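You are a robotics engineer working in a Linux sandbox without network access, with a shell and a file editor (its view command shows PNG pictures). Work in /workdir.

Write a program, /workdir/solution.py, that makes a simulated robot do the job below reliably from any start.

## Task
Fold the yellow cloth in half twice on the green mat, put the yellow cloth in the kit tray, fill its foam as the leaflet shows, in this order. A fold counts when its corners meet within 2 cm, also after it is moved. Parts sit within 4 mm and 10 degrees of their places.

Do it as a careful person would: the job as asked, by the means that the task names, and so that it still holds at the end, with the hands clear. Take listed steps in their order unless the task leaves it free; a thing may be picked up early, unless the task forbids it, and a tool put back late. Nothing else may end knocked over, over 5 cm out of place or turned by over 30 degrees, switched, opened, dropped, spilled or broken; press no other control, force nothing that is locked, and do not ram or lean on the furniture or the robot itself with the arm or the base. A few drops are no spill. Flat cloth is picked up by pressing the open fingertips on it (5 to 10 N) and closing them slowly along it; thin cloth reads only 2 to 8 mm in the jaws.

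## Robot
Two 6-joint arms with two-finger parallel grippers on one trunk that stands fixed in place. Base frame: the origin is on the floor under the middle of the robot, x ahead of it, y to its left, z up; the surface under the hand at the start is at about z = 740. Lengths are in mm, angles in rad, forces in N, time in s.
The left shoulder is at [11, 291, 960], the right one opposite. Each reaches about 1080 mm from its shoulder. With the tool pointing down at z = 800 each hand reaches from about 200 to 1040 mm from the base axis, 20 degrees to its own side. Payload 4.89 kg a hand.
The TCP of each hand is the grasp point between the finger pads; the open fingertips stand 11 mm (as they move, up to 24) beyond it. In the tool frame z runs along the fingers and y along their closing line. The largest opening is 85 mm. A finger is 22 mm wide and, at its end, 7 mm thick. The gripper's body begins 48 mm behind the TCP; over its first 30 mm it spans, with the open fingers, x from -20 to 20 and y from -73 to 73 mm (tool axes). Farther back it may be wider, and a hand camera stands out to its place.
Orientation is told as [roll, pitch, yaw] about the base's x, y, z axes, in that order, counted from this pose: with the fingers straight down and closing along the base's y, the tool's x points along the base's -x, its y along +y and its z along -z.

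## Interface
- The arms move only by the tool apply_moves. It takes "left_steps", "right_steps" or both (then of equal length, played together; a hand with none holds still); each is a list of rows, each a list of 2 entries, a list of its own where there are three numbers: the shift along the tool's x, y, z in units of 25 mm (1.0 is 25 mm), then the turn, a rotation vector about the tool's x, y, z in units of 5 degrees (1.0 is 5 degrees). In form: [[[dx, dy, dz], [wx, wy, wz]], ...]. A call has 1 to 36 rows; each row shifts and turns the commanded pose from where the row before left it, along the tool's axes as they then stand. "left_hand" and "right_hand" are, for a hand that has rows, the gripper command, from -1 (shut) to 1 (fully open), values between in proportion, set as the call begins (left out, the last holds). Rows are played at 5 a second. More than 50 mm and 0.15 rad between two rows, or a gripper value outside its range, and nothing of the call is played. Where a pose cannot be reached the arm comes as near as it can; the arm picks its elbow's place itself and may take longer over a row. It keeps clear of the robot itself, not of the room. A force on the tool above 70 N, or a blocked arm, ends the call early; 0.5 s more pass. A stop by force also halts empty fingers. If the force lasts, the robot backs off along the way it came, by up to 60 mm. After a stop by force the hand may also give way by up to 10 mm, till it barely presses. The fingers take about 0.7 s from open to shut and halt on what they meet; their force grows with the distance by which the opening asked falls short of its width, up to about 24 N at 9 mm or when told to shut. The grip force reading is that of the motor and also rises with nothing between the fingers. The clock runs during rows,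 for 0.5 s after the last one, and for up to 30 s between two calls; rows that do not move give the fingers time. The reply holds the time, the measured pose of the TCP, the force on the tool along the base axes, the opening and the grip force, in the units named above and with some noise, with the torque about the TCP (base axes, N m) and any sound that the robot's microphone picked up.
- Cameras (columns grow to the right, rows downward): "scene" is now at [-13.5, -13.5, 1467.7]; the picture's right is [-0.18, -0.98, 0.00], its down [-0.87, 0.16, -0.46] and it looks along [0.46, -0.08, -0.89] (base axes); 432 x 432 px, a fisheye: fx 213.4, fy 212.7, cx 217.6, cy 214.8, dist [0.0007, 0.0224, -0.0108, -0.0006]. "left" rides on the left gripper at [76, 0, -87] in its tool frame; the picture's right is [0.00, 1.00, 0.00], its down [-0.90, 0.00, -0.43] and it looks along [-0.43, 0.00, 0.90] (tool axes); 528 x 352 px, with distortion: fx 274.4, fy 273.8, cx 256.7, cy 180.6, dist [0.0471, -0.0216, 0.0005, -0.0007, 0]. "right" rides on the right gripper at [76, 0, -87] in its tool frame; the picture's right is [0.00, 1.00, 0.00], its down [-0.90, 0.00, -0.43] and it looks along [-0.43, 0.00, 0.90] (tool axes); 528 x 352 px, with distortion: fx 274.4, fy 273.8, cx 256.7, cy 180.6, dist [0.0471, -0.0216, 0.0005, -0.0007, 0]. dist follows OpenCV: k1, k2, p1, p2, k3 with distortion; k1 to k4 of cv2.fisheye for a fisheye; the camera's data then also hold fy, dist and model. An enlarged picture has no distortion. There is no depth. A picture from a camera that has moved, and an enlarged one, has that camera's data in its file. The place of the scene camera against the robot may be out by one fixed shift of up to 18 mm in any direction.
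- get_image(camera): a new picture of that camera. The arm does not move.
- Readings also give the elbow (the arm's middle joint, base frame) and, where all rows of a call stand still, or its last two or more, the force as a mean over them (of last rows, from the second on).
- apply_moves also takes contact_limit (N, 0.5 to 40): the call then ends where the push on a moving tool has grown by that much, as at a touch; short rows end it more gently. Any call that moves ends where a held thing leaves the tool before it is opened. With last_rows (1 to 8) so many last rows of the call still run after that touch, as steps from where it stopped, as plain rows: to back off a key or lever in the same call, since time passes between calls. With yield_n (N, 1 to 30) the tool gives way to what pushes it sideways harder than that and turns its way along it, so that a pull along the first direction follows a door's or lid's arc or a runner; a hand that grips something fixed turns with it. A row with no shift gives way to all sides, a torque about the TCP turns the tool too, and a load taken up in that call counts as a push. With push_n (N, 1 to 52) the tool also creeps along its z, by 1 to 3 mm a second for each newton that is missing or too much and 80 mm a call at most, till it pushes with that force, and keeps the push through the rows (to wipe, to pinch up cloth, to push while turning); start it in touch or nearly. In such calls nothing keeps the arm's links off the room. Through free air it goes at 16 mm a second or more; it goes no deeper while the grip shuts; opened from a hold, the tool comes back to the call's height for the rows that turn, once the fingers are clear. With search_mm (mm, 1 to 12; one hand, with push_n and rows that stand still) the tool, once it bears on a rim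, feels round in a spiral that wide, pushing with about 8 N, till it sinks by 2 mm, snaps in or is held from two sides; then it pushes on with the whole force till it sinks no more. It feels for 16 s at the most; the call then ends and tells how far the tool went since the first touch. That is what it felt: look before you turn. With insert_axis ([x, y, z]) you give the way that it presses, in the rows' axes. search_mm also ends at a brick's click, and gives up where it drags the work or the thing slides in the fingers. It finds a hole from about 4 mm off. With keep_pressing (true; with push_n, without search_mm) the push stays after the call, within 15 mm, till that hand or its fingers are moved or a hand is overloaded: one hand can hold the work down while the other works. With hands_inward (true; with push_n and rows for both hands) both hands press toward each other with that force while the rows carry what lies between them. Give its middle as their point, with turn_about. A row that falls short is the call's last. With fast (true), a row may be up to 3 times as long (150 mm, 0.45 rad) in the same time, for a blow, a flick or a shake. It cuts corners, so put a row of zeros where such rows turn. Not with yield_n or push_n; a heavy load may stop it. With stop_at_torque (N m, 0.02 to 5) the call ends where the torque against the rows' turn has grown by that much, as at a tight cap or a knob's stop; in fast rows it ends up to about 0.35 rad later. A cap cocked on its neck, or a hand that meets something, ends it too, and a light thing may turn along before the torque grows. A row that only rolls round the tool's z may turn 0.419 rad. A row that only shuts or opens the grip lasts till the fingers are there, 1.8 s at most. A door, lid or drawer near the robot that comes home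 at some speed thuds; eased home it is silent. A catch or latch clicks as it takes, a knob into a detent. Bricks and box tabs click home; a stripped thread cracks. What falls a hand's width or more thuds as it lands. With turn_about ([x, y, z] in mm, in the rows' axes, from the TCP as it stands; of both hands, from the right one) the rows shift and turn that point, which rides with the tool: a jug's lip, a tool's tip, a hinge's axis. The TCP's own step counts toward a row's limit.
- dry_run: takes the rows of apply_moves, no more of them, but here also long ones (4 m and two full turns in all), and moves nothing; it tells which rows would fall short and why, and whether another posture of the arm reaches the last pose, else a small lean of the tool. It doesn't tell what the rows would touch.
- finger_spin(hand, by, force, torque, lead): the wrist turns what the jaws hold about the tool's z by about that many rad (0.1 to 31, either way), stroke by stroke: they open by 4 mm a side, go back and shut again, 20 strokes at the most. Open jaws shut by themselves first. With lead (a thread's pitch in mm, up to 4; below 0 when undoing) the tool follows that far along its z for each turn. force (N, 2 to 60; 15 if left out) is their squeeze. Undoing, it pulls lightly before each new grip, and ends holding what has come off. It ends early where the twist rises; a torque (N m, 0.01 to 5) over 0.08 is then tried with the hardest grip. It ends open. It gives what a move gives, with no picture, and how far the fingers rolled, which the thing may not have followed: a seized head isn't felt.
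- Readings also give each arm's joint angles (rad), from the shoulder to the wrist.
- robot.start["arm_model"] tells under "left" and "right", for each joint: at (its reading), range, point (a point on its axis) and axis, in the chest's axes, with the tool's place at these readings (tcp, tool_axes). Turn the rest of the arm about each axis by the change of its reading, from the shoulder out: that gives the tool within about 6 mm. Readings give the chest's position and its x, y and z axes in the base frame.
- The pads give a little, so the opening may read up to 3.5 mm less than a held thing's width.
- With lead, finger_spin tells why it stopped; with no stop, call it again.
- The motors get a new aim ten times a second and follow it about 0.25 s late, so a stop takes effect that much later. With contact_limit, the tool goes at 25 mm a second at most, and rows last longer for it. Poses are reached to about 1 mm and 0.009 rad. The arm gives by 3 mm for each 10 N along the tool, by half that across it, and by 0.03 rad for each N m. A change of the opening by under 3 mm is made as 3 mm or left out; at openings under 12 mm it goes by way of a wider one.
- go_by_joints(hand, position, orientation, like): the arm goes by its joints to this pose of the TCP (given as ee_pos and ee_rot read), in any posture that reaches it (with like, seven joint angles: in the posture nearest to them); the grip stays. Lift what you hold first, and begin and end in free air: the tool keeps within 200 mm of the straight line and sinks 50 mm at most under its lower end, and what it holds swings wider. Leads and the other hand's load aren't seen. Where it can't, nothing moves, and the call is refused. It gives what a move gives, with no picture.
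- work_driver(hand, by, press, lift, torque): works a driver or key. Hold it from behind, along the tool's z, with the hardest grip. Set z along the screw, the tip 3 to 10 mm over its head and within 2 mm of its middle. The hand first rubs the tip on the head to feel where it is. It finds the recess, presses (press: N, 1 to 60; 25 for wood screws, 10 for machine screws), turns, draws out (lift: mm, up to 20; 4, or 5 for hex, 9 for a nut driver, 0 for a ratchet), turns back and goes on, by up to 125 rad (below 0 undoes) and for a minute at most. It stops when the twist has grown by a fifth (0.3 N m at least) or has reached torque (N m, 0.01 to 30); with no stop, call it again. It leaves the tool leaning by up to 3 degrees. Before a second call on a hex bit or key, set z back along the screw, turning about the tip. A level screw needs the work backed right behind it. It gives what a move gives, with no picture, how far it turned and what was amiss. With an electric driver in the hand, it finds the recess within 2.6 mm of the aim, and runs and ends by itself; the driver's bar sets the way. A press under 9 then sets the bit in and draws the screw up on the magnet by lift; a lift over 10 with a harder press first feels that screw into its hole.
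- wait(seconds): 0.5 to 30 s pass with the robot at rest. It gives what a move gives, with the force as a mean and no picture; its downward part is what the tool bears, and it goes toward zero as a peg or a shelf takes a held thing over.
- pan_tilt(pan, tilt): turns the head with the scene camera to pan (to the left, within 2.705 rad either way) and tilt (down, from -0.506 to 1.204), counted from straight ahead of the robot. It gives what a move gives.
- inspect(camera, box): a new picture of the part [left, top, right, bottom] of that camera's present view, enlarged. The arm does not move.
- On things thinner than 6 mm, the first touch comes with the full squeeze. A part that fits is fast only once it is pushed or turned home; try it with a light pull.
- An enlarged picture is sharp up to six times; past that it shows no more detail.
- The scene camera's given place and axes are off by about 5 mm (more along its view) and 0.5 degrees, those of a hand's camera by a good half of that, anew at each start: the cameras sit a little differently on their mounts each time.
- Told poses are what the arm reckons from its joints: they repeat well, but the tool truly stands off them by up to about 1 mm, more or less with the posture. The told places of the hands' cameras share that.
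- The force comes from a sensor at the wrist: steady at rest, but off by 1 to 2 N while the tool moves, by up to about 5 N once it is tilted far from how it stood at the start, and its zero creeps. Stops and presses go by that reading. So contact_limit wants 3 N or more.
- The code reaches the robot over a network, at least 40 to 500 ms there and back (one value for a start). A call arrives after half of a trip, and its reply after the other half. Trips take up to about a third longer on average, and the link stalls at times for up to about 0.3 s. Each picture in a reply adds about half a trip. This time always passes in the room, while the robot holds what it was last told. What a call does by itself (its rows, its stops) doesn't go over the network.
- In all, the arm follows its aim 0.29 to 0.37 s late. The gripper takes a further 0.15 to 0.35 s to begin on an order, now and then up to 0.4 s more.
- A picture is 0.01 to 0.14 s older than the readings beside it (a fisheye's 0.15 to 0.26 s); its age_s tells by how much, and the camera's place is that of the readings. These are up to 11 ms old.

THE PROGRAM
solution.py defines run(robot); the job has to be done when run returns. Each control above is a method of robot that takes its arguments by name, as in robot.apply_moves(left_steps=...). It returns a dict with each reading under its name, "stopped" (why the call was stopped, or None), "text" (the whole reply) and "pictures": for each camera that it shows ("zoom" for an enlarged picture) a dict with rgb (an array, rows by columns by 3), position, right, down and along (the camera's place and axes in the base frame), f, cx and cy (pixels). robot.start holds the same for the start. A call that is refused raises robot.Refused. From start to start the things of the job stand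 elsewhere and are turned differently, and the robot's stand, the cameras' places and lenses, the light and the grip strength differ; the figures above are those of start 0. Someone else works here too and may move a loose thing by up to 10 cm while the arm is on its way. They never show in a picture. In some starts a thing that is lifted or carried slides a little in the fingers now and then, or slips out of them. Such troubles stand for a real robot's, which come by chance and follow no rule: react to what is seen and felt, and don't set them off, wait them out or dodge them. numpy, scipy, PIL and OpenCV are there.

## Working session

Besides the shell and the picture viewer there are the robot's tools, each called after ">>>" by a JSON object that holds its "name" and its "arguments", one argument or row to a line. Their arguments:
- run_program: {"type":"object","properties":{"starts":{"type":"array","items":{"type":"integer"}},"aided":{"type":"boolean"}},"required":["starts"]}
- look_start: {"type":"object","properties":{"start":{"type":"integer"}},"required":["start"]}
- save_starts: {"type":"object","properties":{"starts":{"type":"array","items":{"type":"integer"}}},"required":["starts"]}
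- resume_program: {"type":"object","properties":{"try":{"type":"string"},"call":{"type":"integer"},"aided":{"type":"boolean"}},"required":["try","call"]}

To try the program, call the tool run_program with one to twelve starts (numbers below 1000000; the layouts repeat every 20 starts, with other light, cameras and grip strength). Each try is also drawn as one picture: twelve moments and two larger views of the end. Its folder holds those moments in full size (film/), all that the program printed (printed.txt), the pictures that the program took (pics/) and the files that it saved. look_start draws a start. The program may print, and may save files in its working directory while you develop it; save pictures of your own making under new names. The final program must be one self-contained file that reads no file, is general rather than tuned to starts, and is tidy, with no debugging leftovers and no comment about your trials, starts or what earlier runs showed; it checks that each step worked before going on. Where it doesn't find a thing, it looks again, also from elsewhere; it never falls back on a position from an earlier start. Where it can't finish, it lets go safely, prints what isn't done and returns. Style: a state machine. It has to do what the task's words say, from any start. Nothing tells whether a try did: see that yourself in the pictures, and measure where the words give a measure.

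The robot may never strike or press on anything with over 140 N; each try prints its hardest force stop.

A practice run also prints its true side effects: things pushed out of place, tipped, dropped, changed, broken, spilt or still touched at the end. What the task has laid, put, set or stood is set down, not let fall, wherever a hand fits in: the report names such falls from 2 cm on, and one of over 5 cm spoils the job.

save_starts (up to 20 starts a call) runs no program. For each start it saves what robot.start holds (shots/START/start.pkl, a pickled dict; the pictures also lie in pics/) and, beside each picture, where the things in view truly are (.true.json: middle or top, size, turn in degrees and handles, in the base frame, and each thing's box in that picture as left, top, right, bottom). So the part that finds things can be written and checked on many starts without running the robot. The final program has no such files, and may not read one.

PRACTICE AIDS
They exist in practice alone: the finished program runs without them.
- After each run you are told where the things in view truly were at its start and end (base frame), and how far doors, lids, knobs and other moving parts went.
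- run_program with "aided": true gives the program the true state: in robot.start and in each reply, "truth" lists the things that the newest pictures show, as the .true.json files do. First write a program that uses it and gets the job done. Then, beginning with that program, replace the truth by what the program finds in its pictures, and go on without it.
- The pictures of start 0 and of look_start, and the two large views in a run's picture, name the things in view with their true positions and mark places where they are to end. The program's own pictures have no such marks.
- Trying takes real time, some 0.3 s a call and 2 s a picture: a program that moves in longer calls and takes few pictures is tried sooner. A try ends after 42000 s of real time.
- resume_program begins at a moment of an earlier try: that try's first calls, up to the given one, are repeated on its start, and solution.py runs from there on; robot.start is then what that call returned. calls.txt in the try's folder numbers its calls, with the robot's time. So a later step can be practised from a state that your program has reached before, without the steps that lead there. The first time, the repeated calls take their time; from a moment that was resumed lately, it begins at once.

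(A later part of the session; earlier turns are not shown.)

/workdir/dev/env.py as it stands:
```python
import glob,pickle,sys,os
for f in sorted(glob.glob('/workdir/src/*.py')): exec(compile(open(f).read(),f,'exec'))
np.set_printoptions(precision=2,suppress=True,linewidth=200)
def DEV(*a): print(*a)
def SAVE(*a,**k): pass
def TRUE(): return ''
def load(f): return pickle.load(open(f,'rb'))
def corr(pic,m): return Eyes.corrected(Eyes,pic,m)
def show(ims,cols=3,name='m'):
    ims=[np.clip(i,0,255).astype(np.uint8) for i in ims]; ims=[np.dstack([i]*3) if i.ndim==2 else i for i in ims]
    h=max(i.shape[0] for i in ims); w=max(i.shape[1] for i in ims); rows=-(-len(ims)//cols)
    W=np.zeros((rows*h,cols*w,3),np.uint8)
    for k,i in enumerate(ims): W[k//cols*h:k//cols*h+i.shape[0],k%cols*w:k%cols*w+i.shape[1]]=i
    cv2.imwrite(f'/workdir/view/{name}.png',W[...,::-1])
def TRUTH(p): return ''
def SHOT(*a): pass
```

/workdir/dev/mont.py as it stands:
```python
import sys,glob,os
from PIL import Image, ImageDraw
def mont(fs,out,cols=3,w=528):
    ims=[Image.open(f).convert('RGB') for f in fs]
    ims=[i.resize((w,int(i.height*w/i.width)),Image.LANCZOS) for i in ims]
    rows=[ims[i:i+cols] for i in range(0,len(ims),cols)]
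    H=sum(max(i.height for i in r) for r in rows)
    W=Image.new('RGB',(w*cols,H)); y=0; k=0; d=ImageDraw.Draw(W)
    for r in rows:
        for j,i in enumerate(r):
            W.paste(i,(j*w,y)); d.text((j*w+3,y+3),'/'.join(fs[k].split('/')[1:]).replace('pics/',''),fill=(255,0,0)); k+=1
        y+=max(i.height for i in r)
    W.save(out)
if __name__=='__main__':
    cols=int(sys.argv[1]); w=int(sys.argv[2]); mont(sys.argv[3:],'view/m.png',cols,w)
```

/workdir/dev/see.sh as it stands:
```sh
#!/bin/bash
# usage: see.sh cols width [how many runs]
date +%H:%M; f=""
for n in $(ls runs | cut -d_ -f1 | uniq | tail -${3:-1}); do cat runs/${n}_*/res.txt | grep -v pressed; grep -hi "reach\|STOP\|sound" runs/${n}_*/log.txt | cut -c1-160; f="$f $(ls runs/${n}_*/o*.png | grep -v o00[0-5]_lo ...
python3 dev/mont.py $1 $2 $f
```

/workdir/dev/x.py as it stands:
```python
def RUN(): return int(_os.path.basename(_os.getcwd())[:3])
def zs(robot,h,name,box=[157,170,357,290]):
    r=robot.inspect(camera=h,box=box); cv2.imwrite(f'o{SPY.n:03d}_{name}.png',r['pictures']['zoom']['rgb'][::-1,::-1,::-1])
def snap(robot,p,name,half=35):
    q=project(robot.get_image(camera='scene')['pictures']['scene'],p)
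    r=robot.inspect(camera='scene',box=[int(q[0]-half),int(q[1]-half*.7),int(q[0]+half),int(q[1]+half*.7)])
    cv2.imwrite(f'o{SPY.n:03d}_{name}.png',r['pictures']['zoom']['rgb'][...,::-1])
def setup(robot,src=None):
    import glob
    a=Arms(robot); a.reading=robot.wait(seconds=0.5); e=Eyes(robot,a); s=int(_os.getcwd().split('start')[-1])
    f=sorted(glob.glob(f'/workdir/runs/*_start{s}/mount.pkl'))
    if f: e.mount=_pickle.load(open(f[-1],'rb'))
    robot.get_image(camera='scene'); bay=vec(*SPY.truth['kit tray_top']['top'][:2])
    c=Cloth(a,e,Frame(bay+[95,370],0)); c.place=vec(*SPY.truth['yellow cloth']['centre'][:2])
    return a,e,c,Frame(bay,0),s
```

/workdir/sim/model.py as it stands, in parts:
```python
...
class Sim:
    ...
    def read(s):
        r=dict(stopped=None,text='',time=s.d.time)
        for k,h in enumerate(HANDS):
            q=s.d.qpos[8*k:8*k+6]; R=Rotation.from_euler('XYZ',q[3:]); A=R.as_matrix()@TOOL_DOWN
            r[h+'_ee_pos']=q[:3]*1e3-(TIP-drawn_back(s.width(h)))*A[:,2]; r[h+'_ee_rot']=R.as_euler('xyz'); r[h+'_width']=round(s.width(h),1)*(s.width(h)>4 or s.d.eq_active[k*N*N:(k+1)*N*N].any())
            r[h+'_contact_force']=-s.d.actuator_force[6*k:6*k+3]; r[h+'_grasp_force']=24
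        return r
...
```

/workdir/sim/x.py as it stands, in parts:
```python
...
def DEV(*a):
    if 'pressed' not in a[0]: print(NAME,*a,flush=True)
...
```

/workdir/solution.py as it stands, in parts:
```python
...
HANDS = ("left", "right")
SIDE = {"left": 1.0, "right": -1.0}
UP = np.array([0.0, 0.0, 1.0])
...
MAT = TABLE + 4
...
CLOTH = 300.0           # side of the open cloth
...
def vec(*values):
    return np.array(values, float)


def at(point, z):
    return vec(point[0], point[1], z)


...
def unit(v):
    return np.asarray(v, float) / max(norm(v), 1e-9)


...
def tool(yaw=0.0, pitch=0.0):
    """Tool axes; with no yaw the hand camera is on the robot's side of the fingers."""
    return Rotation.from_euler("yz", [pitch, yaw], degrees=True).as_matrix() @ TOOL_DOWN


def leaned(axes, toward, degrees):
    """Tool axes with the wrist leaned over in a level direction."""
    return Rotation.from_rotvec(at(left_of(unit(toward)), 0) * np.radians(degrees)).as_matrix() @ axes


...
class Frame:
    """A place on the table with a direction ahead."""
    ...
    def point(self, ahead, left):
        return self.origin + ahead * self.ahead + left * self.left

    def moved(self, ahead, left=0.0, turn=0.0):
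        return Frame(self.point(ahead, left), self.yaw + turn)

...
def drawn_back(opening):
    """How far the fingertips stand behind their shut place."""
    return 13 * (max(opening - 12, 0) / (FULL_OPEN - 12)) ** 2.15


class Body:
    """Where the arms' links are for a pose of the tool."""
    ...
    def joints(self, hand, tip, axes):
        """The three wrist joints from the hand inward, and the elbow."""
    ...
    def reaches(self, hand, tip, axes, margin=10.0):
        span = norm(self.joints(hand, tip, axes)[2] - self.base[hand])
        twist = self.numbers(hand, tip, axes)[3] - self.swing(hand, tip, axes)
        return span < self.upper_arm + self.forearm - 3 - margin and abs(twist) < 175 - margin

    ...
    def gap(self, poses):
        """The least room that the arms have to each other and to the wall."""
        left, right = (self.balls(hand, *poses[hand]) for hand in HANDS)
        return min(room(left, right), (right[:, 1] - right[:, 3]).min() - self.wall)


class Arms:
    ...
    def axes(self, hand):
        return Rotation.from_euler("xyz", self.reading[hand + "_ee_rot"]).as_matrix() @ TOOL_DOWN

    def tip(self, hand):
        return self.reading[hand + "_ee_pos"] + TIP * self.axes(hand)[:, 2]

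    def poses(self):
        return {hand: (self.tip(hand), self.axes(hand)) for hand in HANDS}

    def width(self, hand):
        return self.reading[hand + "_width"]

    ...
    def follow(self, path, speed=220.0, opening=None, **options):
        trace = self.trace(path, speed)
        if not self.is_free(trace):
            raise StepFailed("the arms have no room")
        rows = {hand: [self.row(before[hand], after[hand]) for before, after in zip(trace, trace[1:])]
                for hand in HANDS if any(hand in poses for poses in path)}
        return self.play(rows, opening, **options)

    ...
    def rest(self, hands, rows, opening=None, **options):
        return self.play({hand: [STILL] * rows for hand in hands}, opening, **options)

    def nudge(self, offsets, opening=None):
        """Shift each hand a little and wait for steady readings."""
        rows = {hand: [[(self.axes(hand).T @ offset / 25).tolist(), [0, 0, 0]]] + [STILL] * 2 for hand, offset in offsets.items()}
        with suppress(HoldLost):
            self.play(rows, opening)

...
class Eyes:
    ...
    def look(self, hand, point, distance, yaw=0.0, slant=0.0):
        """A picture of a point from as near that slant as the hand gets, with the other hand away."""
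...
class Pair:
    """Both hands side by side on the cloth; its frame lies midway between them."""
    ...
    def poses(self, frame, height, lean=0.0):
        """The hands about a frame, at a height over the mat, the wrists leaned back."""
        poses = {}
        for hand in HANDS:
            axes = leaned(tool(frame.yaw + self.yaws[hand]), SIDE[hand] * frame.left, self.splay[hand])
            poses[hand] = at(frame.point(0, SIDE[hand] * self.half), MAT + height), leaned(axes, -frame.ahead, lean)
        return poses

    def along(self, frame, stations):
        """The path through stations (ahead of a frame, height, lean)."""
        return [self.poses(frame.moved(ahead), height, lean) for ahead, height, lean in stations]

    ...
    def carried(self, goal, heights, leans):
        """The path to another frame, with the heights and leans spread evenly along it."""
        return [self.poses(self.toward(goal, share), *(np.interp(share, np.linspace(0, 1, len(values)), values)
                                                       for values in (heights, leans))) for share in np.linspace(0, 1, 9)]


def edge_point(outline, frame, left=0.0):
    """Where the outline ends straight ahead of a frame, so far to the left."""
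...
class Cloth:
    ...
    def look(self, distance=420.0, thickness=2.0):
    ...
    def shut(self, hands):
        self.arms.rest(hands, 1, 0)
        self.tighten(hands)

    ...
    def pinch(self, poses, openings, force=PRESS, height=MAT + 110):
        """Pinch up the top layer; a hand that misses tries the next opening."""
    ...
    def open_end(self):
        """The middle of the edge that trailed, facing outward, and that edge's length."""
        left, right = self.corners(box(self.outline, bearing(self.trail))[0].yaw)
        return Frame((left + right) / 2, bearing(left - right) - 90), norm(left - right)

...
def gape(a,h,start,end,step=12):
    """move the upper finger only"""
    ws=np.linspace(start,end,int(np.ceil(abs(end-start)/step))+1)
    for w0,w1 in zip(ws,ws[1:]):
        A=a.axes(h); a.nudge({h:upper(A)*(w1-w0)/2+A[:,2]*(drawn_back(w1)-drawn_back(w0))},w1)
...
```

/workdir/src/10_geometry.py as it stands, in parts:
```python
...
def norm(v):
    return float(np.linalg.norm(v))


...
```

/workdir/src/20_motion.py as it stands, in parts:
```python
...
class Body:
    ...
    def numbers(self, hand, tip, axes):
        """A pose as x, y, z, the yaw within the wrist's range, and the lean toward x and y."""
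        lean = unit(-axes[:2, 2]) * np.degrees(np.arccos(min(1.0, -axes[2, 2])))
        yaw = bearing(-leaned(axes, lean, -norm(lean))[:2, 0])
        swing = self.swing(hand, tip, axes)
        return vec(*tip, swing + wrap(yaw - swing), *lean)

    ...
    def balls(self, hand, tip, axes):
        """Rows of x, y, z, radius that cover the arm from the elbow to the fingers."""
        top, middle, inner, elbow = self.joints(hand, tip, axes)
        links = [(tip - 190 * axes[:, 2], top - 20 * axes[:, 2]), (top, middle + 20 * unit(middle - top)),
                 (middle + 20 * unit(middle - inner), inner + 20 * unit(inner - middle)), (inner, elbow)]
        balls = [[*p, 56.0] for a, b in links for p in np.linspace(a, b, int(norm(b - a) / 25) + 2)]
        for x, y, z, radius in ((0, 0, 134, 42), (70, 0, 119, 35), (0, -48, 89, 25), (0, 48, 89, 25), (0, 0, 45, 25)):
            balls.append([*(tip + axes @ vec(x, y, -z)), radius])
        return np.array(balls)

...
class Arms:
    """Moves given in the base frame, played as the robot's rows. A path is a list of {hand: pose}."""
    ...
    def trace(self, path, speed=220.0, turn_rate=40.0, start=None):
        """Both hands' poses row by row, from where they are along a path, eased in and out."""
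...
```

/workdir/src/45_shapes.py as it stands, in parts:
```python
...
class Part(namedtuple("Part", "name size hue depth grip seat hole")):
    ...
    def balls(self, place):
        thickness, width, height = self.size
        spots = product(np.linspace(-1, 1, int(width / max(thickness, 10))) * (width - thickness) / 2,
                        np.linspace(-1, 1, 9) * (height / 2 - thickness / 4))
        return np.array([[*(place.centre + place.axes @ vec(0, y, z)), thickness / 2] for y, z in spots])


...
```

View /workdir/view/m.png

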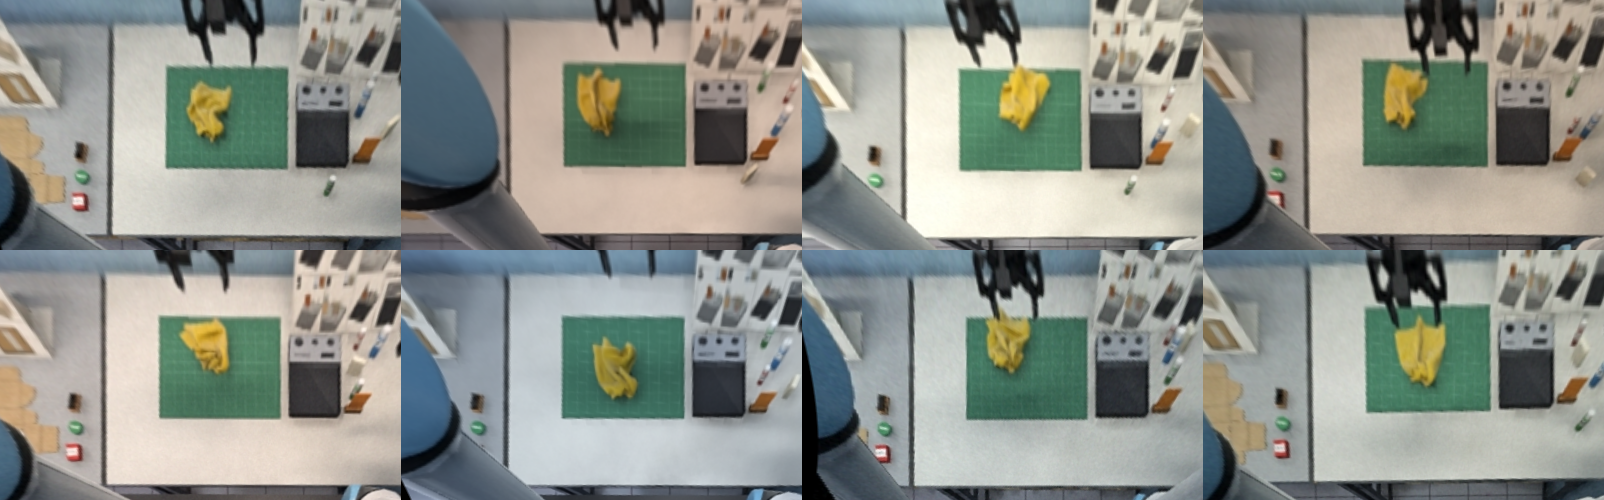

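```bash
cd /workdir && cat > dev/w.py <<'E'
INS=46.0; RI=18.0
def fold1(a,c,goal,force=5,lean=35):
    middles=sorted([c.open_end()[0].moved(-CLOTH/2,0,t) for t in (90,-90)],key=lambda m:-m.ahead[1])
    pair=Pair(*[edge_point(c.outline,m)-k*m.ahead for m,k in zip(middles,(12,INS))],yaws=(-90,-90))
    c.pinch(pair.poses(pair.frame,2),(39,42,45),force); g=goal.moved(0,(INS-12)/2)
    a.follow([pair.poses(pair.frame,20),pair.poses(pair.frame,175,10)],speed=110); a.follow(pair.carried(g.moved(235),(175,147),(10,30)),speed=150); a.rest(HANDS,2)
    DEV('hangs',TRUE())
    a.follow(pair.along(g,((230,137,30),(180,128,30),(140,118,30),(100,106,30),(75,92,30),(45,60,30),(27,28,33),(16,14,lean),(0,12,lean))),speed=90)
def upper(axes): return axes[:,1]*np.sign(axes[2,1])
def gape(a,h,start,end,step=12):
    """move the upper finger only"""
    ws=np.linspace(start,end,int(np.ceil(abs(end-start)/step))+1)
    for w0,w1 in zip(ws,ws[1:]):
        A=a.axes(h); a.nudge({h:upper(A)*(w1-w0)/2+A[:,2]*(drawn_back(w1)-drawn_back(w0))},w1)
def limited(A,most):
    lean=np.degrees(np.arccos(np.clip(-A[2,2],-1,1))); return leaned(A,-A[:2,2],min(0,most-lean))
def page(goal,keys):
    r=150-INS; M=at(goal.origin,MAT); flat=leaned(tool(goal.yaw-90),-goal.ahead,90); diag=at(unit(goal.ahead-goal.left),0); path=[]
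    for th,ph,k,z,lean in keys:
        R=Rotation.from_euler('z',ph,degrees=True).as_matrix()@Rotation.from_rotvec(-diag*np.radians(th)).as_matrix()
        path.append({'right':(M-k*R@at(r*goal.left,0)+z*UP,limited(R@flat,lean))})
    return path
KEYS=dict(d=[(30,0,1,12,35),(60,0,1,12,30),(90,10,1,12,30),(110,25,1,12,30),(128,45,1,12,33),(148,63,.97,12,38),(166,79,.95,14,45),(180,90,.92,22,45)])
def station(goal,h,inset,z,ahead=0,lean=45,splay=None):
    splay={'right':0,'left':34}[h] if splay is None else splay
    return at(goal.point(ahead,150-inset),MAT+z),leaned(leaned(tool(goal.yaw-90*SIDE[h]),SIDE[h]*goal.left,splay),-goal.ahead,lean)
def meet(a,c,goal,see,k='d'):
    gape(a,'left',3,14); a.follow([{'left':station(goal,'left',RI,12,3)}],speed=60); gape(a,'left',14,80,17)
    path=page(goal,KEYS[k])
    for s in (slice(0,3),slice(3,5),slice(5,None)): a.follow(path[s],speed=110); DEV('turn',a.width('right'),TRUE()); see('turn')
    a.follow([{'right':station(goal,'right',INS,18,5)}],speed=60); see('over')
    gape(a,'left',80,14,17); c.shut(['left']); DEV('met',a.width('left'),TRUE()); see('met')
def zipup(a,c,goal,see,w=18,end=122):
    a.rest(['right'],1,16); out=station(goal,'right',INS,18+22,5-22)
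    a.follow([{'right':out}],speed=60); a.follow([{'right':station(goal,'right',INS,24+22,3-22),'left':station(goal,'left',RI,24,3)}],speed=60); a.rest(['right'],1,44)
    a.follow([{'right':station(goal,'right',INS,23,3)}],speed=50); a.rest(['right'],1,w); see('in')
    a.follow([{'right':station(goal,'right',INS+15,14,3),'left':station(goal,'left',RI,14,1)},{'right':station(goal,'right',end,13,3)}],speed=40); see('zip')
    c.shut(['right']); DEV('zipped',a.width('right'),TRUE())
def hang(a,c,goal,see,end=122):
    P=lambda x,z,l:{'right':station(goal,'right',end,z,x,l),'left':station(goal,'left',RI,z,x,l)}
    a.follow([P(10,40,40),P(50,110,30),P(110,175,15),P(200,175,15)],speed=110); a.rest(HANDS,2); DEV('hangs',[a.width(h) for h in HANDS],TRUE()); see('hang')
    a.follow([P(*k) for k in ((230,147,30),(230,137,30),(180,128,30),(140,118,30),(100,106,30),(75,92,30),(45,60,33),(27,28,40),(16,14,45),(0,12,45))],speed=90); DEV('laid',TRUE()); see('laid')
E
cat > /tmp/g.py <<'E'
exec(open('/workdir/dev/env.py').read()); exec(open('/workdir/dev/w.py').read())
b=Body(load('/workdir/shots/0/start.pkl'))
for x0,y0 in ((530,50),(630,50),(530,150),(630,150)):
    g=Frame((x0,y0),0); L=station(g,'left',RI,12,3); L=(L[0]+33*upper(L[1]),L[1])
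    print([round(b.gap({'left':L,**p})) for p in page(g,KEYS['d'])+[{'right':station(g,'right',INS,18,5)}]],b.joints('left',*L)[2].round(),
      [all(b.reaches(h,*station(g,h,i,z,x,l)) for h,i in(('left',RI),('right',122))) for x,z,l in((110,175,15),(200,175,15),(200,175,30),(230,147,30))])
E
python3 /tmp/g.py
cat > dev/u3.py <<'E'
def run(robot):
    a,e,c,bay,s=setup(robot); c.trail=vec(-1,0); c.look(); goal=Frame((c.mat.origin[0]-145,c.mat.origin[1]-30),0)
    def see(n):
        if n in('over','met','in','zip'): zs(robot,'left',n,[127,130,387,300])
        if n in('in','zip'): zs(robot,'right',n,[127,130,387,300])
        elif n=='hang': snap(robot,a.tip('left')+vec(0,-50,-70),n,45)
        elif n!='over': snap(robot,at(goal.point(60,40),MAT+30),n,45)
    fold1(a,c,goal); DEV('once',a.tip('left'),a.tip('right'),TRUE()); meet(a,c,goal,see); zipup(a,c,goal,see); hang(a,c,goal,see)
E
cat src/*.py dev/x.py dev/w.py dev/u3.py dev/wrap.py > solution.py
```

```text
[151, 133, 104, 73, 20, -2, 7, 20, 11] [307. 453. 870.] [True, True, True, True]
[151, 133, 104, 73, 20, -2, 7, 20, 11] [413. 456. 869.] [True, True, True, True]
[151, 133, 104, 73, 20, -2, 7, 20, 11] [263. 515. 890.] [True, True, True, True]
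[151, 133, 104, 73, 20, -2, 7, 20, 11] [377. 530. 882.] [True, False, True, False]
```

```bash
cd /workdir && sed -i "s/(128,45,1,12,33),(148,63,.97,12,38),(166,79,.95,14,45)/(128,45,1,12,27),(148,63,.97,12,26),(166,79,.95,14,33)/" dev/w.py && python3 /tmp/g.py | head -1; cat src/*.py dev/x.py dev/w.py dev/u3.py dev/wrap.py > solution.py
```

```text
[151, 133, 104, 73, 25, 9, 8, 20, 11] [307. 453. 870.] [True, True, True, True]
```

>>> {"name": "resume_program", "arguments": {
  "try": "102_start15",
  "call": 25,
  "aided": true
}}

```text
start 15: the program ran to its end; ended at 111 s after 33 calls; force stops 0; side effects: microfibre is still touched; picture: runs/106_start15/film.png
truly, at the start (base frame, mm): yellow cloth middle [758.0, 174.0, 758.0], its own corners [[750.0, 235.0, 745.0], [679.0, 204.0, 745.0], [842.0, 91.0, 745.0], [882.0, 226.0, 746.0]], 36% lying open; green mat top [725.0, 80.0, 744.0], turned 90.0 degrees; kit tray top [630.0, -290.0, 744.0], turned -90.0 degrees; blue spray bottle middle [612.0, -525.0, 789.0], turned -91.0 degrees; red primer bottle middle [650.0, -459.0, 774.0], turned -43.0 degrees; green wax tube middle [695.0, -547.0, 780.0], turned 94.0 degrees; pocket squeegee middle [559.0, -445.0, 789.0], turned -90.0 degrees; felt block middle [394.0, -405.0, 770.0], turned -21.0 degrees; kit tray middle [680.0, -290.0, 755.0], turned -90.0 degrees; cleaning kit leaflet middle [961.0, -400.0, 873.0], turned -93.0 degrees
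truly, at the end (base frame, mm): yellow cloth middle [661.0, 91.0, 759.0], its own corners [[715.0, 201.0, 745.0], [754.0, 35.0, 745.0], [762.0, 60.0, 746.0], [708.0, 197.0, 747.0]], 34% lying open; green mat top [725.0, 80.0, 744.0], turned 90.0 degrees; kit tray top [630.0, -290.0, 744.0], turned -90.0 degrees; kit tray middle [680.0, -290.0, 755.0], turned -90.0 degrees
```

```bash
cd /workdir && dev/see.sh 4 400 2>&1 | cut -c1-200 | head -30
```

```text
22:47
5 look 72317 [255. 306.] -7.0 [[577,188,745],[544,-100,745],[745,-124,751],[772,156,745]] top 767 sp 354
17   take {'left': (2.3, 27.6), 'right': (2.1, 27.7)} [[595,188,745],[560,-102,745],[744,-124,750],[771,156,745]] top 764 sp 346
20 hangs [[819,200,756],[813,-85,759],[817,-89,761],[822,197,768]] top 902 sp 289
21 once [580.5 186.8 756. ] [579.7 -52.1 756.2] [[715,201,745],[712,-90,752],[712,-98,752],[709,197,747]] top 766 sp 299
28 turn 2.1 [[715,201,745],[701,-85,757],[703,-91,767],[708,197,747]] top 863 sp 293
31 turn 2.1 [[715,201,745],[754,35,745],[762,60,746],[708,197,747]] top 839 sp 171
33 FAILED the arms have no room
```

View /workdir/view/m.png

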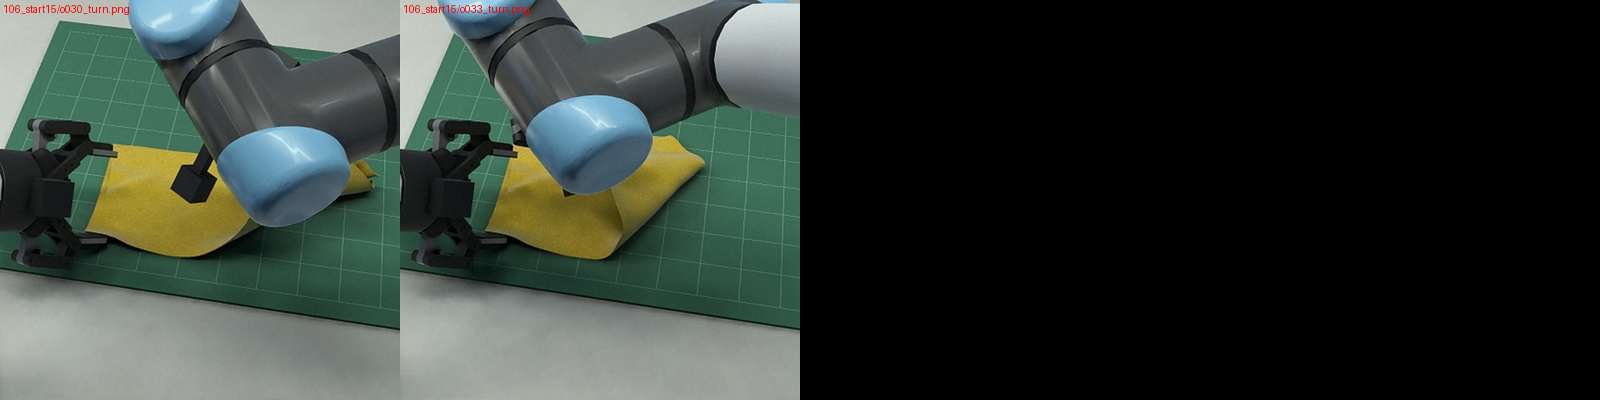

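```bash
cd /workdir && cat > /tmp/g.py <<'E'
exec(open('/workdir/dev/env.py').read()); exec(open('/workdir/dev/w.py').read())
b=Body(load('/workdir/shots/0/start.pkl')); g=Frame((580,50),0)
for p in page(g,KEYS['d']): print((b.numbers('right',*p['right'])-[580,50,744,0,0,0]).round())
E
python3 /tmp/g.py; python3 - <<'E'
import cv2
i=cv2.imread('/workdir/runs/106_start15/o033_turn.png'); print(i.shape); h,w=i.shape[:2]; cv2.imwrite('/workdir/view/m.png',cv2.resize(i[int(h*.28):int(h*.72),:int(w*.6)],None,fx=2,fy=2))
E
```

```text
[  7. -97.  49. -72. -35.   3.]
[ 26. -78.  76. -58. -28.   9.]
[ 60. -42.  86. -35. -25.  17.]
[ 78.  -2.  81. -12. -23.  19.]
[ 74.  45.  70.  16. -23.  14.]
[ 49.  80.  50.  44. -24.  10.]
[ 20.  95.  31.  70. -32.   6.]
[  0.  96.  22.  90. -45.   0.]
(432, 432, 3)
```

View /workdir/view/m.png

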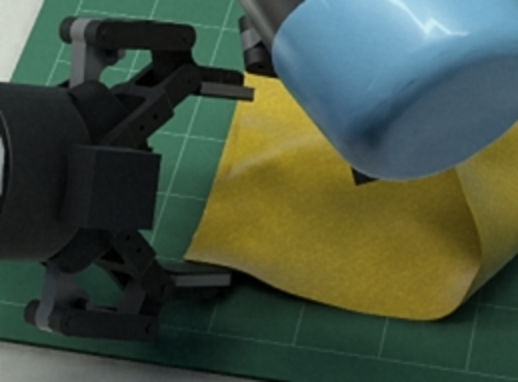

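```bash
cd /workdir && python3 - <<'E'
s=open('dev/w.py').read(); i=s.index('def limited'); j=s.index('def station')
s=s[:i]+'''def page(goal,keys):
    return [{'right':(at(goal.point(x,y),MAT+z),leaned(leaned(tool(goal.yaw+yaw),goal.left,side),-goal.ahead,back))} for x,y,z,yaw,back,side in keys]
KEYS=dict(d=[(7,-97,49,-72,35,3),(26,-78,76,-58,28,9),(60,-42,86,-35,25,15),(78,-2,81,-12,23,15),(74,45,70,16,23,8),(49,80,50,44,26,2),(20,93,31,70,34,0),(0,96,22,90,45,0)])
'''+s[j:]; open('dev/w.py','w').write(s)
s=open('dev/u3.py').read().replace("c.trail=vec(-1,0); c.look(); ","").replace("fold1(a,c,goal); DEV('once',a.tip('left'),a.tip('right'),TRUE()); ",""); open('dev/u4.py','w').write(s)
E
cat src/*.py dev/x.py dev/w.py dev/u4.py dev/wrap.py > solution.py; sed -n 46p runs/106_start15/calls.txt | cut -c1-100
```

```text
46 95.4 s apply_moves
```

>>> {"name": "resume_program", "arguments": {
  "try": "106_start15",
  "call": 46,
  "aided": true
}}

```text
start 15: the program ran to its end; ended at 115 s after 17 calls; force stops 0; side effects: microfibre is still touched; picture: runs/107_start15/film.png
truly, at the start (base frame, mm): yellow cloth middle [758.0, 174.0, 758.0], its own corners [[750.0, 235.0, 745.0], [679.0, 204.0, 745.0], [842.0, 91.0, 745.0], [882.0, 226.0, 746.0]], 36% lying open; green mat top [725.0, 80.0, 744.0], turned 90.0 degrees; kit tray top [630.0, -290.0, 744.0], turned -90.0 degrees; blue spray bottle middle [612.0, -525.0, 789.0], turned -91.0 degrees; red primer bottle middle [650.0, -459.0, 774.0], turned -43.0 degrees; green wax tube middle [695.0, -547.0, 780.0], turned 94.0 degrees; pocket squeegee middle [559.0, -445.0, 789.0], turned -90.0 degrees; felt block middle [394.0, -405.0, 770.0], turned -21.0 degrees; kit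 tray middle [680.0, -290.0, 755.0], turned -90.0 degrees; cleaning kit leaflet middle [961.0, -400.0, 873.0], turned -93.0 degrees
truly, at the end (base frame, mm): yellow cloth middle [648.0, 120.0, 753.0], its own corners [[715.0, 201.0, 745.0], [726.0, 162.0, 745.0], [724.0, 177.0, 750.0], [708.0, 197.0, 747.0]], 27% lying open; green mat top [725.0, 80.0, 744.0], turned 90.0 degrees; kit tray top [630.0, -290.0, 744.0], turned -90.0 degrees
```

```bash
cd /workdir && dev/see.sh 4 400 2>&1 | cut -c1-200 | head -30
```

```text
22:52
9 turn 2.1 [[715,201,745],[696,-85,756],[694,-93,762],[709,197,747]] top 863 sp 295
12 turn 2.1 [[715,201,745],[750,31,745],[762,58,748],[708,197,747]] top 841 sp 174
15 turn 2.1 [[715,201,745],[726,162,745],[724,177,750],[708,197,747]] top 796 sp 41
17 FAILED the arms have no room
```

View /workdir/view/m.png

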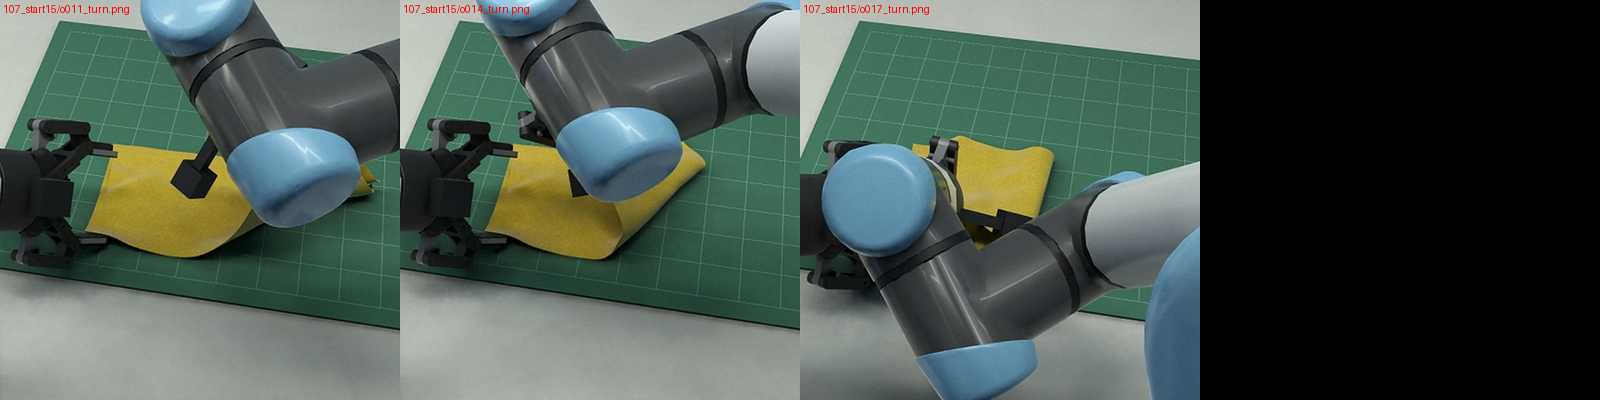

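```bash
cd /workdir && sed -i "s/(0, 0, 45, 25))/(0, 0, 45, 17))/" src/20_motion.py && python3 - <<'E'
s=open('dev/w.py').read()
s=s.replace("    a.follow([{'right':station(goal,'right',INS,18,5)}],speed=60); see('over')","def meet2(a,c,goal,see):\n    a.follow([{'right':station(goal,'right',INS,18,5)}],speed=60); see('over')"); open('dev/w.py','w').write(s)
open('dev/u4.py','w').write('''def run(robot):
    a,e,c,bay,s=setup(robot); goal=Frame((c.mat.origin[0]-145,c.mat.origin[1]-30),0)
    def see(n):
        for h in HANDS: zs(robot,h,n,[127,130,387,300] if n not in('hang','laid') else [0,0,527,351])
    meet2(a,c,goal,see); zipup(a,c,goal,see); hang(a,c,goal,see)
''')
E
cat src/*.py dev/x.py dev/w.py dev/u4.py dev/wrap.py > solution.py
```

```text
(no output)
```

>>> {"name": "resume_program", "arguments": {
  "try": "107_start15",
  "call": 61,
  "aided": true
}}

```text
start 15: the program ran to its end; ended at 118 s after 3 calls; force stops 1, the hardest at 80 N; side effects: microfibre is still touched; picture: runs/108_start15/film.png
truly, at the start (base frame, mm): yellow cloth middle [758.0, 174.0, 758.0], its own corners [[750.0, 235.0, 745.0], [679.0, 204.0, 745.0], [842.0, 91.0, 745.0], [882.0, 226.0, 746.0]], 36% lying open; green mat top [725.0, 80.0, 744.0], turned 90.0 degrees; kit tray top [630.0, -290.0, 744.0], turned -90.0 degrees; blue spray bottle middle [612.0, -525.0, 789.0], turned -91.0 degrees; red primer bottle middle [650.0, -459.0, 774.0], turned -43.0 degrees; green wax tube middle [695.0, -547.0, 780.0], turned 94.0 degrees; pocket squeegee middle [559.0, -445.0, 789.0], turned -90.0 degrees; felt block middle [394.0, -405.0, 770.0], turned -21.0 degrees; kit tray middle [680.0, -290.0, 755.0], turned -90.0 degrees; cleaning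 kit leaflet middle [961.0, -400.0, 873.0], turned -93.0 degrees
truly, at the end (base frame, mm): yellow cloth middle [647.0, 125.0, 752.0], its own corners [[715.0, 201.0, 745.0], [722.0, 175.0, 746.0], [719.0, 189.0, 751.0], [708.0, 197.0, 747.0]], 26% lying open; green mat top [725.0, 80.0, 744.0], turned 90.0 degrees
```

```bash
cd /workdir && dev/see.sh 4 400 2>&1 | cut -c1-200 | head -30
```

```text
22:55
3 FAILED stopped in row 4 (right hand): the force on the tool passed its limit at 80 N (the readings are from after the stop) (hand on the other arm); the commanded pose is now the measured one
     STOP stopped in row 4 (right hand): the force on the tool passed its limit at 80 N (the readings are from after the stop) (hand on the other arm); the comm
## FAILED stopped in row 4 (right hand): the force on the tool passed its limit at 80 N (the readings are from after the stop) (hand on the other arm); the comm
ls: cannot access 'runs/108_*/o*.png': No such file or directory
Traceback (most recent call last):
AttributeError: '_idat' object has no attribute 'fileno'

During handling of the above exception, another exception occurred:

Traceback (most recent call last):
  File "/workdir/dev/mont.py", line 15, in <module>
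    cols=int(sys.argv[1]); w=int(sys.argv[2]); mont(sys.argv[3:],'view/m.png',cols,w)
                                               ~~~~^^^^^^^^^^^^^^^^^^^^^^^^^^^^^^^^^^
  File "/workdir/dev/mont.py", line 13, in mont
    W.save(out)
    ~~~~~~^^^^^
```

View /workdir/view/m.png

```bash
cd /workdir && sed -i 's/^python3 dev\/mont.py $1 $2 $f/[ -n "${f\/\/ }" ] \&\& python3 dev\/mont.py $1 $2 $f/; s/o\*.png | grep/o*.png 2>\/dev\/null | grep/' dev/see.sh; grep -A2 "^3 " runs/108_start15/log.txt | cut -c1-160; grep -A1 "^8 " runs/107_start15/log.txt | cut -c1-160; cat > /tmp/g.py <<'E'
exec(open('/workdir/dev/env.py').read()); exec(open('/workdir/dev/w.py').read())
class R: start=load('/workdir/shots/0/start.pkl')
a=Arms(R); a.reading=load('/workdir/runs/108_start15/p002.pkl')['reading']; b=a.body; g=Frame((580,50),0)
for P in (a.poses(),{**a.poses(),'right':station(g,'right',INS,18,5)}):
    L,Rr=(b.balls(h,*P[h]) for h in HANDS); D=np.linalg.norm(L[:,None,:3]-Rr[:,:3],axis=2)-L[:,None,3]-Rr[:,3]
    for k in np.argsort(D.ravel())[:4]:
        i,j=np.unravel_index(k,D.shape); print(round(D[i,j]),i-len(L),((L[i,:3]-P['left'][0])@P['left'][1]).round(),j-len(Rr),((Rr[j,:3]-P['right'][0])@P['right'][1]).round())
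    print([b.numbers(h,*P[h]).round() for h in HANDS])
E
python3 /tmp/g.py
```

```text
3 t=117.5 r=17 meet2  {right_steps: 4}
     r [581.3, 148.0, 799.5] [-41.6  -5.   87.4] F[4.7, -1.9, 4.7] w2.1 g27.8
     STOP stopped in row 4 (right hand): the force on the tool passed its limit at 80 N (the readings are from after the stop) (hand on the other arm); the comm
8 t=105.9 r=57 meet>gape>nudge  {left_steps: 3, left_hand: 0.88}
     l [598.3, 190.1, 787.7] [  50.2  -23.5 -115.4] F[-1.6, 1.7, 3.5] w80.4 g0.7
29 -1 [ -0.  -0. -45.] -1 [  0.   0. -45.]
32 -5 [   0.   -0. -134.] -5 [  -0.   -0. -134.]
36 -3 [  0. -48. -89.] -2 [ -0.  48. -89.]
37 -41 [   0.   -0. -190.] -41 [   0.    0. -190.]
[array([ 596.,  175.,  767., -106.,  -42.,   39.]), array([598., 143., 782.,  83., -41.,   0.])]
15 -1 [ -0.  -0. -45.] -1 [ -0.  -0. -45.]
18 -5 [   0.   -0. -134.] -5 [   0.    0. -134.]
23 -41 [   0.   -0. -190.] -41 [   0.    0. -190.]
24 -2 [  0.  48. -89.] -3 [ -0. -48. -89.]
[array([ 596.,  175.,  767., -106.,  -42.,   39.]), array([585., 154., 762.,  90., -45.,  -0.])]
```

View /workdir/runs/108_start15/film.png

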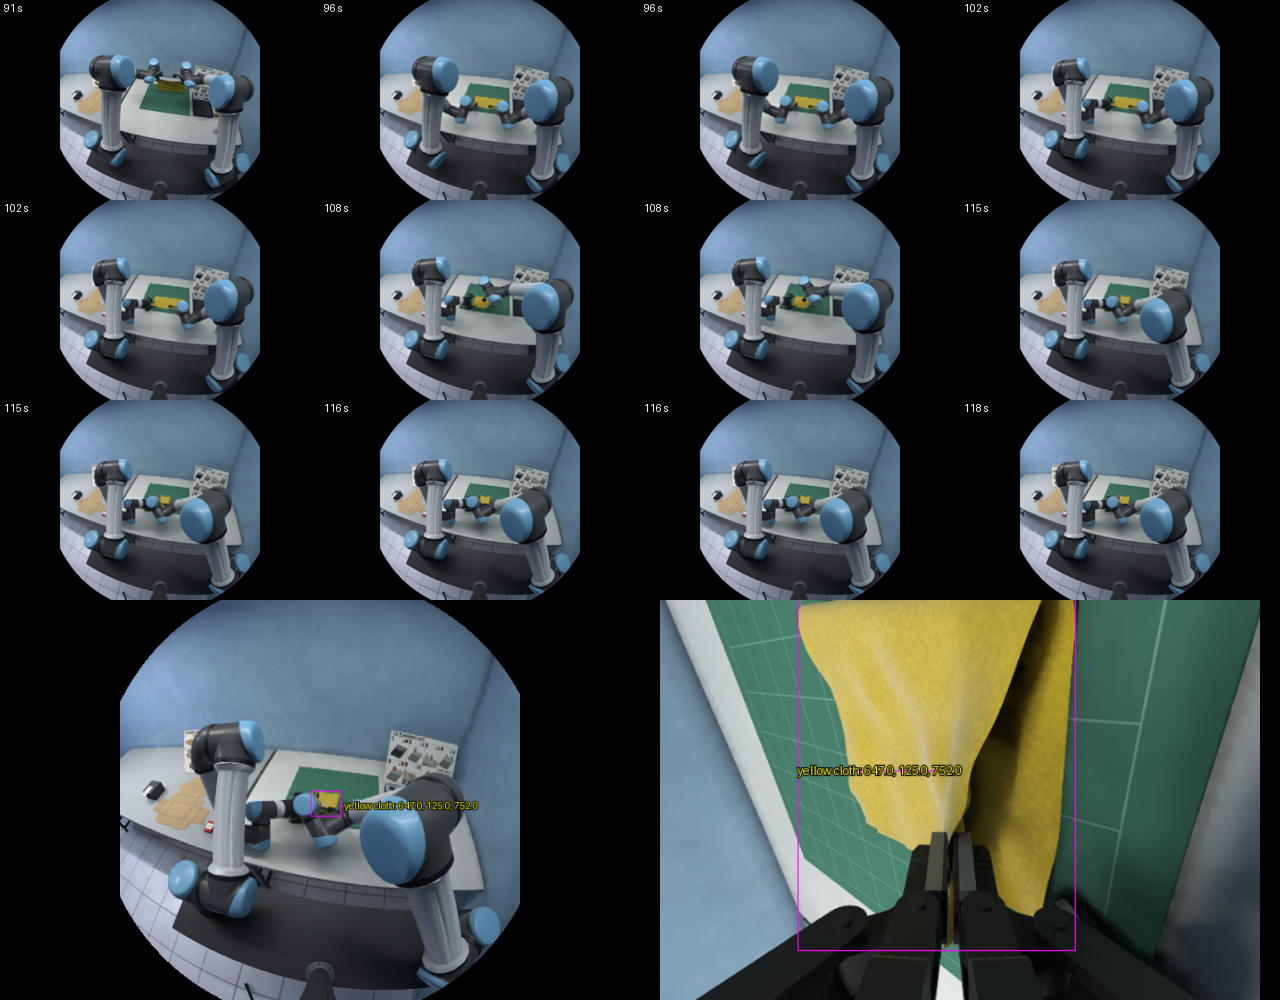

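```bash
cd /workdir && grep -A1 "^9 \|^12 \|^15 " runs/107_start15/log.txt | cut -c1-160; tail -12 runs/107_start15/calls.txt; head -4 runs/108_start15/log.txt | cut -c1-200; python3 - <<'E'
import pickle
for f in ('107_start15/p016','108_start15/p002'):
    r=pickle.load(open(f'/workdir/runs/{f}.pkl','rb'))['reading']; print({k:r[k] for k in r if 'ee_pos' in k or 'force' in k or 'width' in k or k=='time'})
E
```

```text
9 t=108.5 r=72 meet  {right_steps: 9}
     r [630.6, 14.1, 851.1] [  3.3 -28.6 -39.1] F[-0.4, 1.1, -0.6] w2.1 g27.1
--
12 t=111.4 r=90 meet  {right_steps: 9}
     r [644.9, 98.4, 835.6] [-14.3 -20.   16.6] F[0.2, 0.9, -0.4] w2.1 g28.0
--
15 t=114.9 r=111 meet  {right_steps: 12}
     r [582.5, 142.8, 800.0] [-40.6  -3.9  84.9] F[50.4, -0.5, 15.8] w2.1 g27.2
52 103.1 s apply_moves
53 104.5 s apply_moves
54 105.9 s apply_moves
55 108.5 s apply_moves
56 108.6 s get_image
57 108.7 s inspect
58 111.4 s apply_moves
59 111.5 s get_image
60 111.6 s inspect
61 114.9 s apply_moves
62 115.0 s get_image
63 115.1 s inspect
/workdir/runs/108_start15
1 t=116.0 r=6 setup wait {seconds: 0.5}
2 t=116.0 r=7 setup get_image {camera: scene}
3 t=117.5 r=17 meet2  {right_steps: 4}
{'time': 114.9, 'left_ee_pos': [581.7, 188.8, 780.4], 'left_contact_force': [-43.9, 2.6, 8.5], 'left_width': 79.2, 'left_grasp_force': 0.1, 'right_ee_pos': [582.5, 142.8, 800.0], 'right_contact_force': [50.4, -0.5, 15.8], 'right_width': 2.1, 'right_grasp_force': 27.2}
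{'time': 116.0, 'left_ee_pos': [581.6, 188.9, 780.6], 'left_contact_force': [-43.4, 2.2, 8.2], 'left_mean force': [-43.45, 1.9, 8.11], 'left_width': 78.8, 'left_grasp_force': 0.0, 'right_ee_pos': [582.5, 142.8, 800.0], 'right_contact_force': [50.2, -0.1, 16.2], 'right_mean force': [50.39, -0.15, 16.13], 'right_width': 2.1, 'right_grasp_force': 27.9}
```

```bash
cd /workdir
cat > dev/fine.py <<'E'
from scipy.spatial import cKDTree
def cloud(pose,w):
    tip,A=pose; db=drawn_back(w); P=[]
    def bx(x,y0,y1,z0,z1):
        g=np.stack(np.meshgrid(np.linspace(-x,x,7),np.linspace(y0,y1,int((y1-y0)/3)+2),-np.linspace(z0,z1,int((z1-z0)/3)+2)),-1).reshape(-1,3); P.extend([g,g*[1,-1,1]])
    bx(11,w/2,w/2+13,db,40+db); bx(19.5,max(0,w/2-20),min(w/2+35,75),38+db,72); bx(20,0,73,72,102)
    for z in range(100,190,4): P.append(np.array([[40*np.cos(t),45*np.sin(t),-z] for t in np.linspace(0,6.28,60)]))
    return tip+np.concatenate(P)@A.T
def fine(P,wl,wr): return cKDTree(cloud(P['left'],wl)).query(cloud(P['right'],wr))[0].min()
E
sed -i "s/^KEYS=dict.*/KEYS=dict(d=[(7,-97,49,-72,35,3),(26,-78,76,-58,28,9),(60,-42,86,-35,25,15),(78,-2,81,-12,23,15),(74,35,70,16,25,8),(52,58,52,50,32,2),(25,72,34,80,42,0),(6,82,22,90,45,0)])/; s/14,80,17/14,66,18/; s/80,14,17/66,14,18/; s/RI=18.0/RI=15.0/" dev/w.py
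cat > /tmp/g.py <<'E'
exec(open('/workdir/dev/env.py').read()); exec(open('/workdir/dev/w.py').read()); exec(open('/workdir/dev/fine.py').read())
class R: start=load('/workdir/shots/0/start.pkl')
a=Arms(R); b=a.body; g=Frame((580,50),0); w=66
L0=station(g,'left',RI,12,3); L=(L0[0]+(w-14)/2*upper(L0[1])+drawn_back(w)*L0[1][:,2],L0[1]); path=page(g,KEYS['d'])+[{'right':station(g,'right',INS,18,5)}]
T=a.trace(path,110,start={'left':L,**path[0]}); print([(round(b.gap(P)),round(fine(P,w,2))) for P in T[10:]])
for z,x,wr in((18,5,2),(40,-17,16),(34,-19,44),(11,3,44)): P={'left':L0,'right':station(g,'right',INS,z,x)}; print(round(b.gap(P)),round(fine(P,6,wr)))
E
python3 /tmp/g.py
```

```text
[(70, 45), (60, 39), (51, 33), (43, 25), (39, 21), (38, 23), (39, 26), (42, 29), (46, 32), (47, 36), (51, 40), (53, 42), (50, 40), (45, 34), (32, 19), (24, 11)]
23 11
36 25
34 25
23 12
```

```bash
cd /workdir && sed -i "s/    meet2(a/    meet(a,c,goal,lambda n:0); meet2(a/" dev/u4.py && cat src/*.py dev/x.py dev/w.py dev/u4.py dev/wrap.py > solution.py
```

```text
(no output)
```

>>> {"name": "resume_program", "arguments": {
  "try": "106_start15",
  "call": 46,
  "aided": true
}}

```text
start 15: the program ran to its end; ended at 158 s after 40 calls; force stops 0; side effects: microfibre is still touched; picture: runs/109_start15/film.png
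truly, at the start (base frame, mm): yellow cloth middle [758.0, 174.0, 758.0], its own corners [[750.0, 235.0, 745.0], [679.0, 204.0, 745.0], [842.0, 91.0, 745.0], [882.0, 226.0, 746.0]], 36% lying open; green mat top [725.0, 80.0, 744.0], turned 90.0 degrees; kit tray top [630.0, -290.0, 744.0], turned -90.0 degrees; blue spray bottle middle [612.0, -525.0, 789.0], turned -91.0 degrees; red primer bottle middle [650.0, -459.0, 774.0], turned -43.0 degrees; green wax tube middle [695.0, -547.0, 780.0], turned 94.0 degrees; pocket squeegee middle [559.0, -445.0, 789.0], turned -90.0 degrees; felt block middle [394.0, -405.0, 770.0], turned -21.0 degrees; kit tray middle [680.0, -290.0, 755.0], turned -90.0 degrees; cleaning kit leaflet middle [961.0, -400.0, 873.0], turned -93.0 degrees
truly, at the end (base frame, mm): yellow cloth middle [640.0, 126.0, 750.0], its own corners [[715.0, 199.0, 745.0], [709.0, 182.0, 750.0], [709.0, 190.0, 751.0], [713.0, 199.0, 747.0]], 25% lying open; green mat top [725.0, 80.0, 744.0], turned 90.0 degrees; kit tray middle [680.0, -290.0, 755.0], turned -90.0 degrees
```

```bash
cd /workdir && dev/see.sh 4 400 2>&1 | cut -c1-200 | head -30
```

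```text
23:04
8 turn 2.1 [[715,201,745],[697,-85,757],[696,-92,764],[708,196,747]] top 863 sp 294
9 turn 2.1 [[715,201,745],[753,18,745],[762,41,750],[708,197,747]] top 842 sp 187
10 turn 2.1 [[715,201,745],[717,155,746],[714,172,750],[708,197,747]] top 777 sp 46
19 met 4.4 [[715,201,745],[713,181,751],[712,187,750],[709,198,747]] top 773 sp 21
33 zipped 2.1 [[712,201,745],[707,185,752],[707,190,751],[706,199,747]] top 771 sp 18
35 hangs [3.6, 2.1] [[795,201,780],[800,183,790],[802,189,788],[796,201,784]] top 936 sp 21
38 laid [[715,199,745],[709,182,750],[709,190,751],[713,199,747]] top 770 sp 19
```

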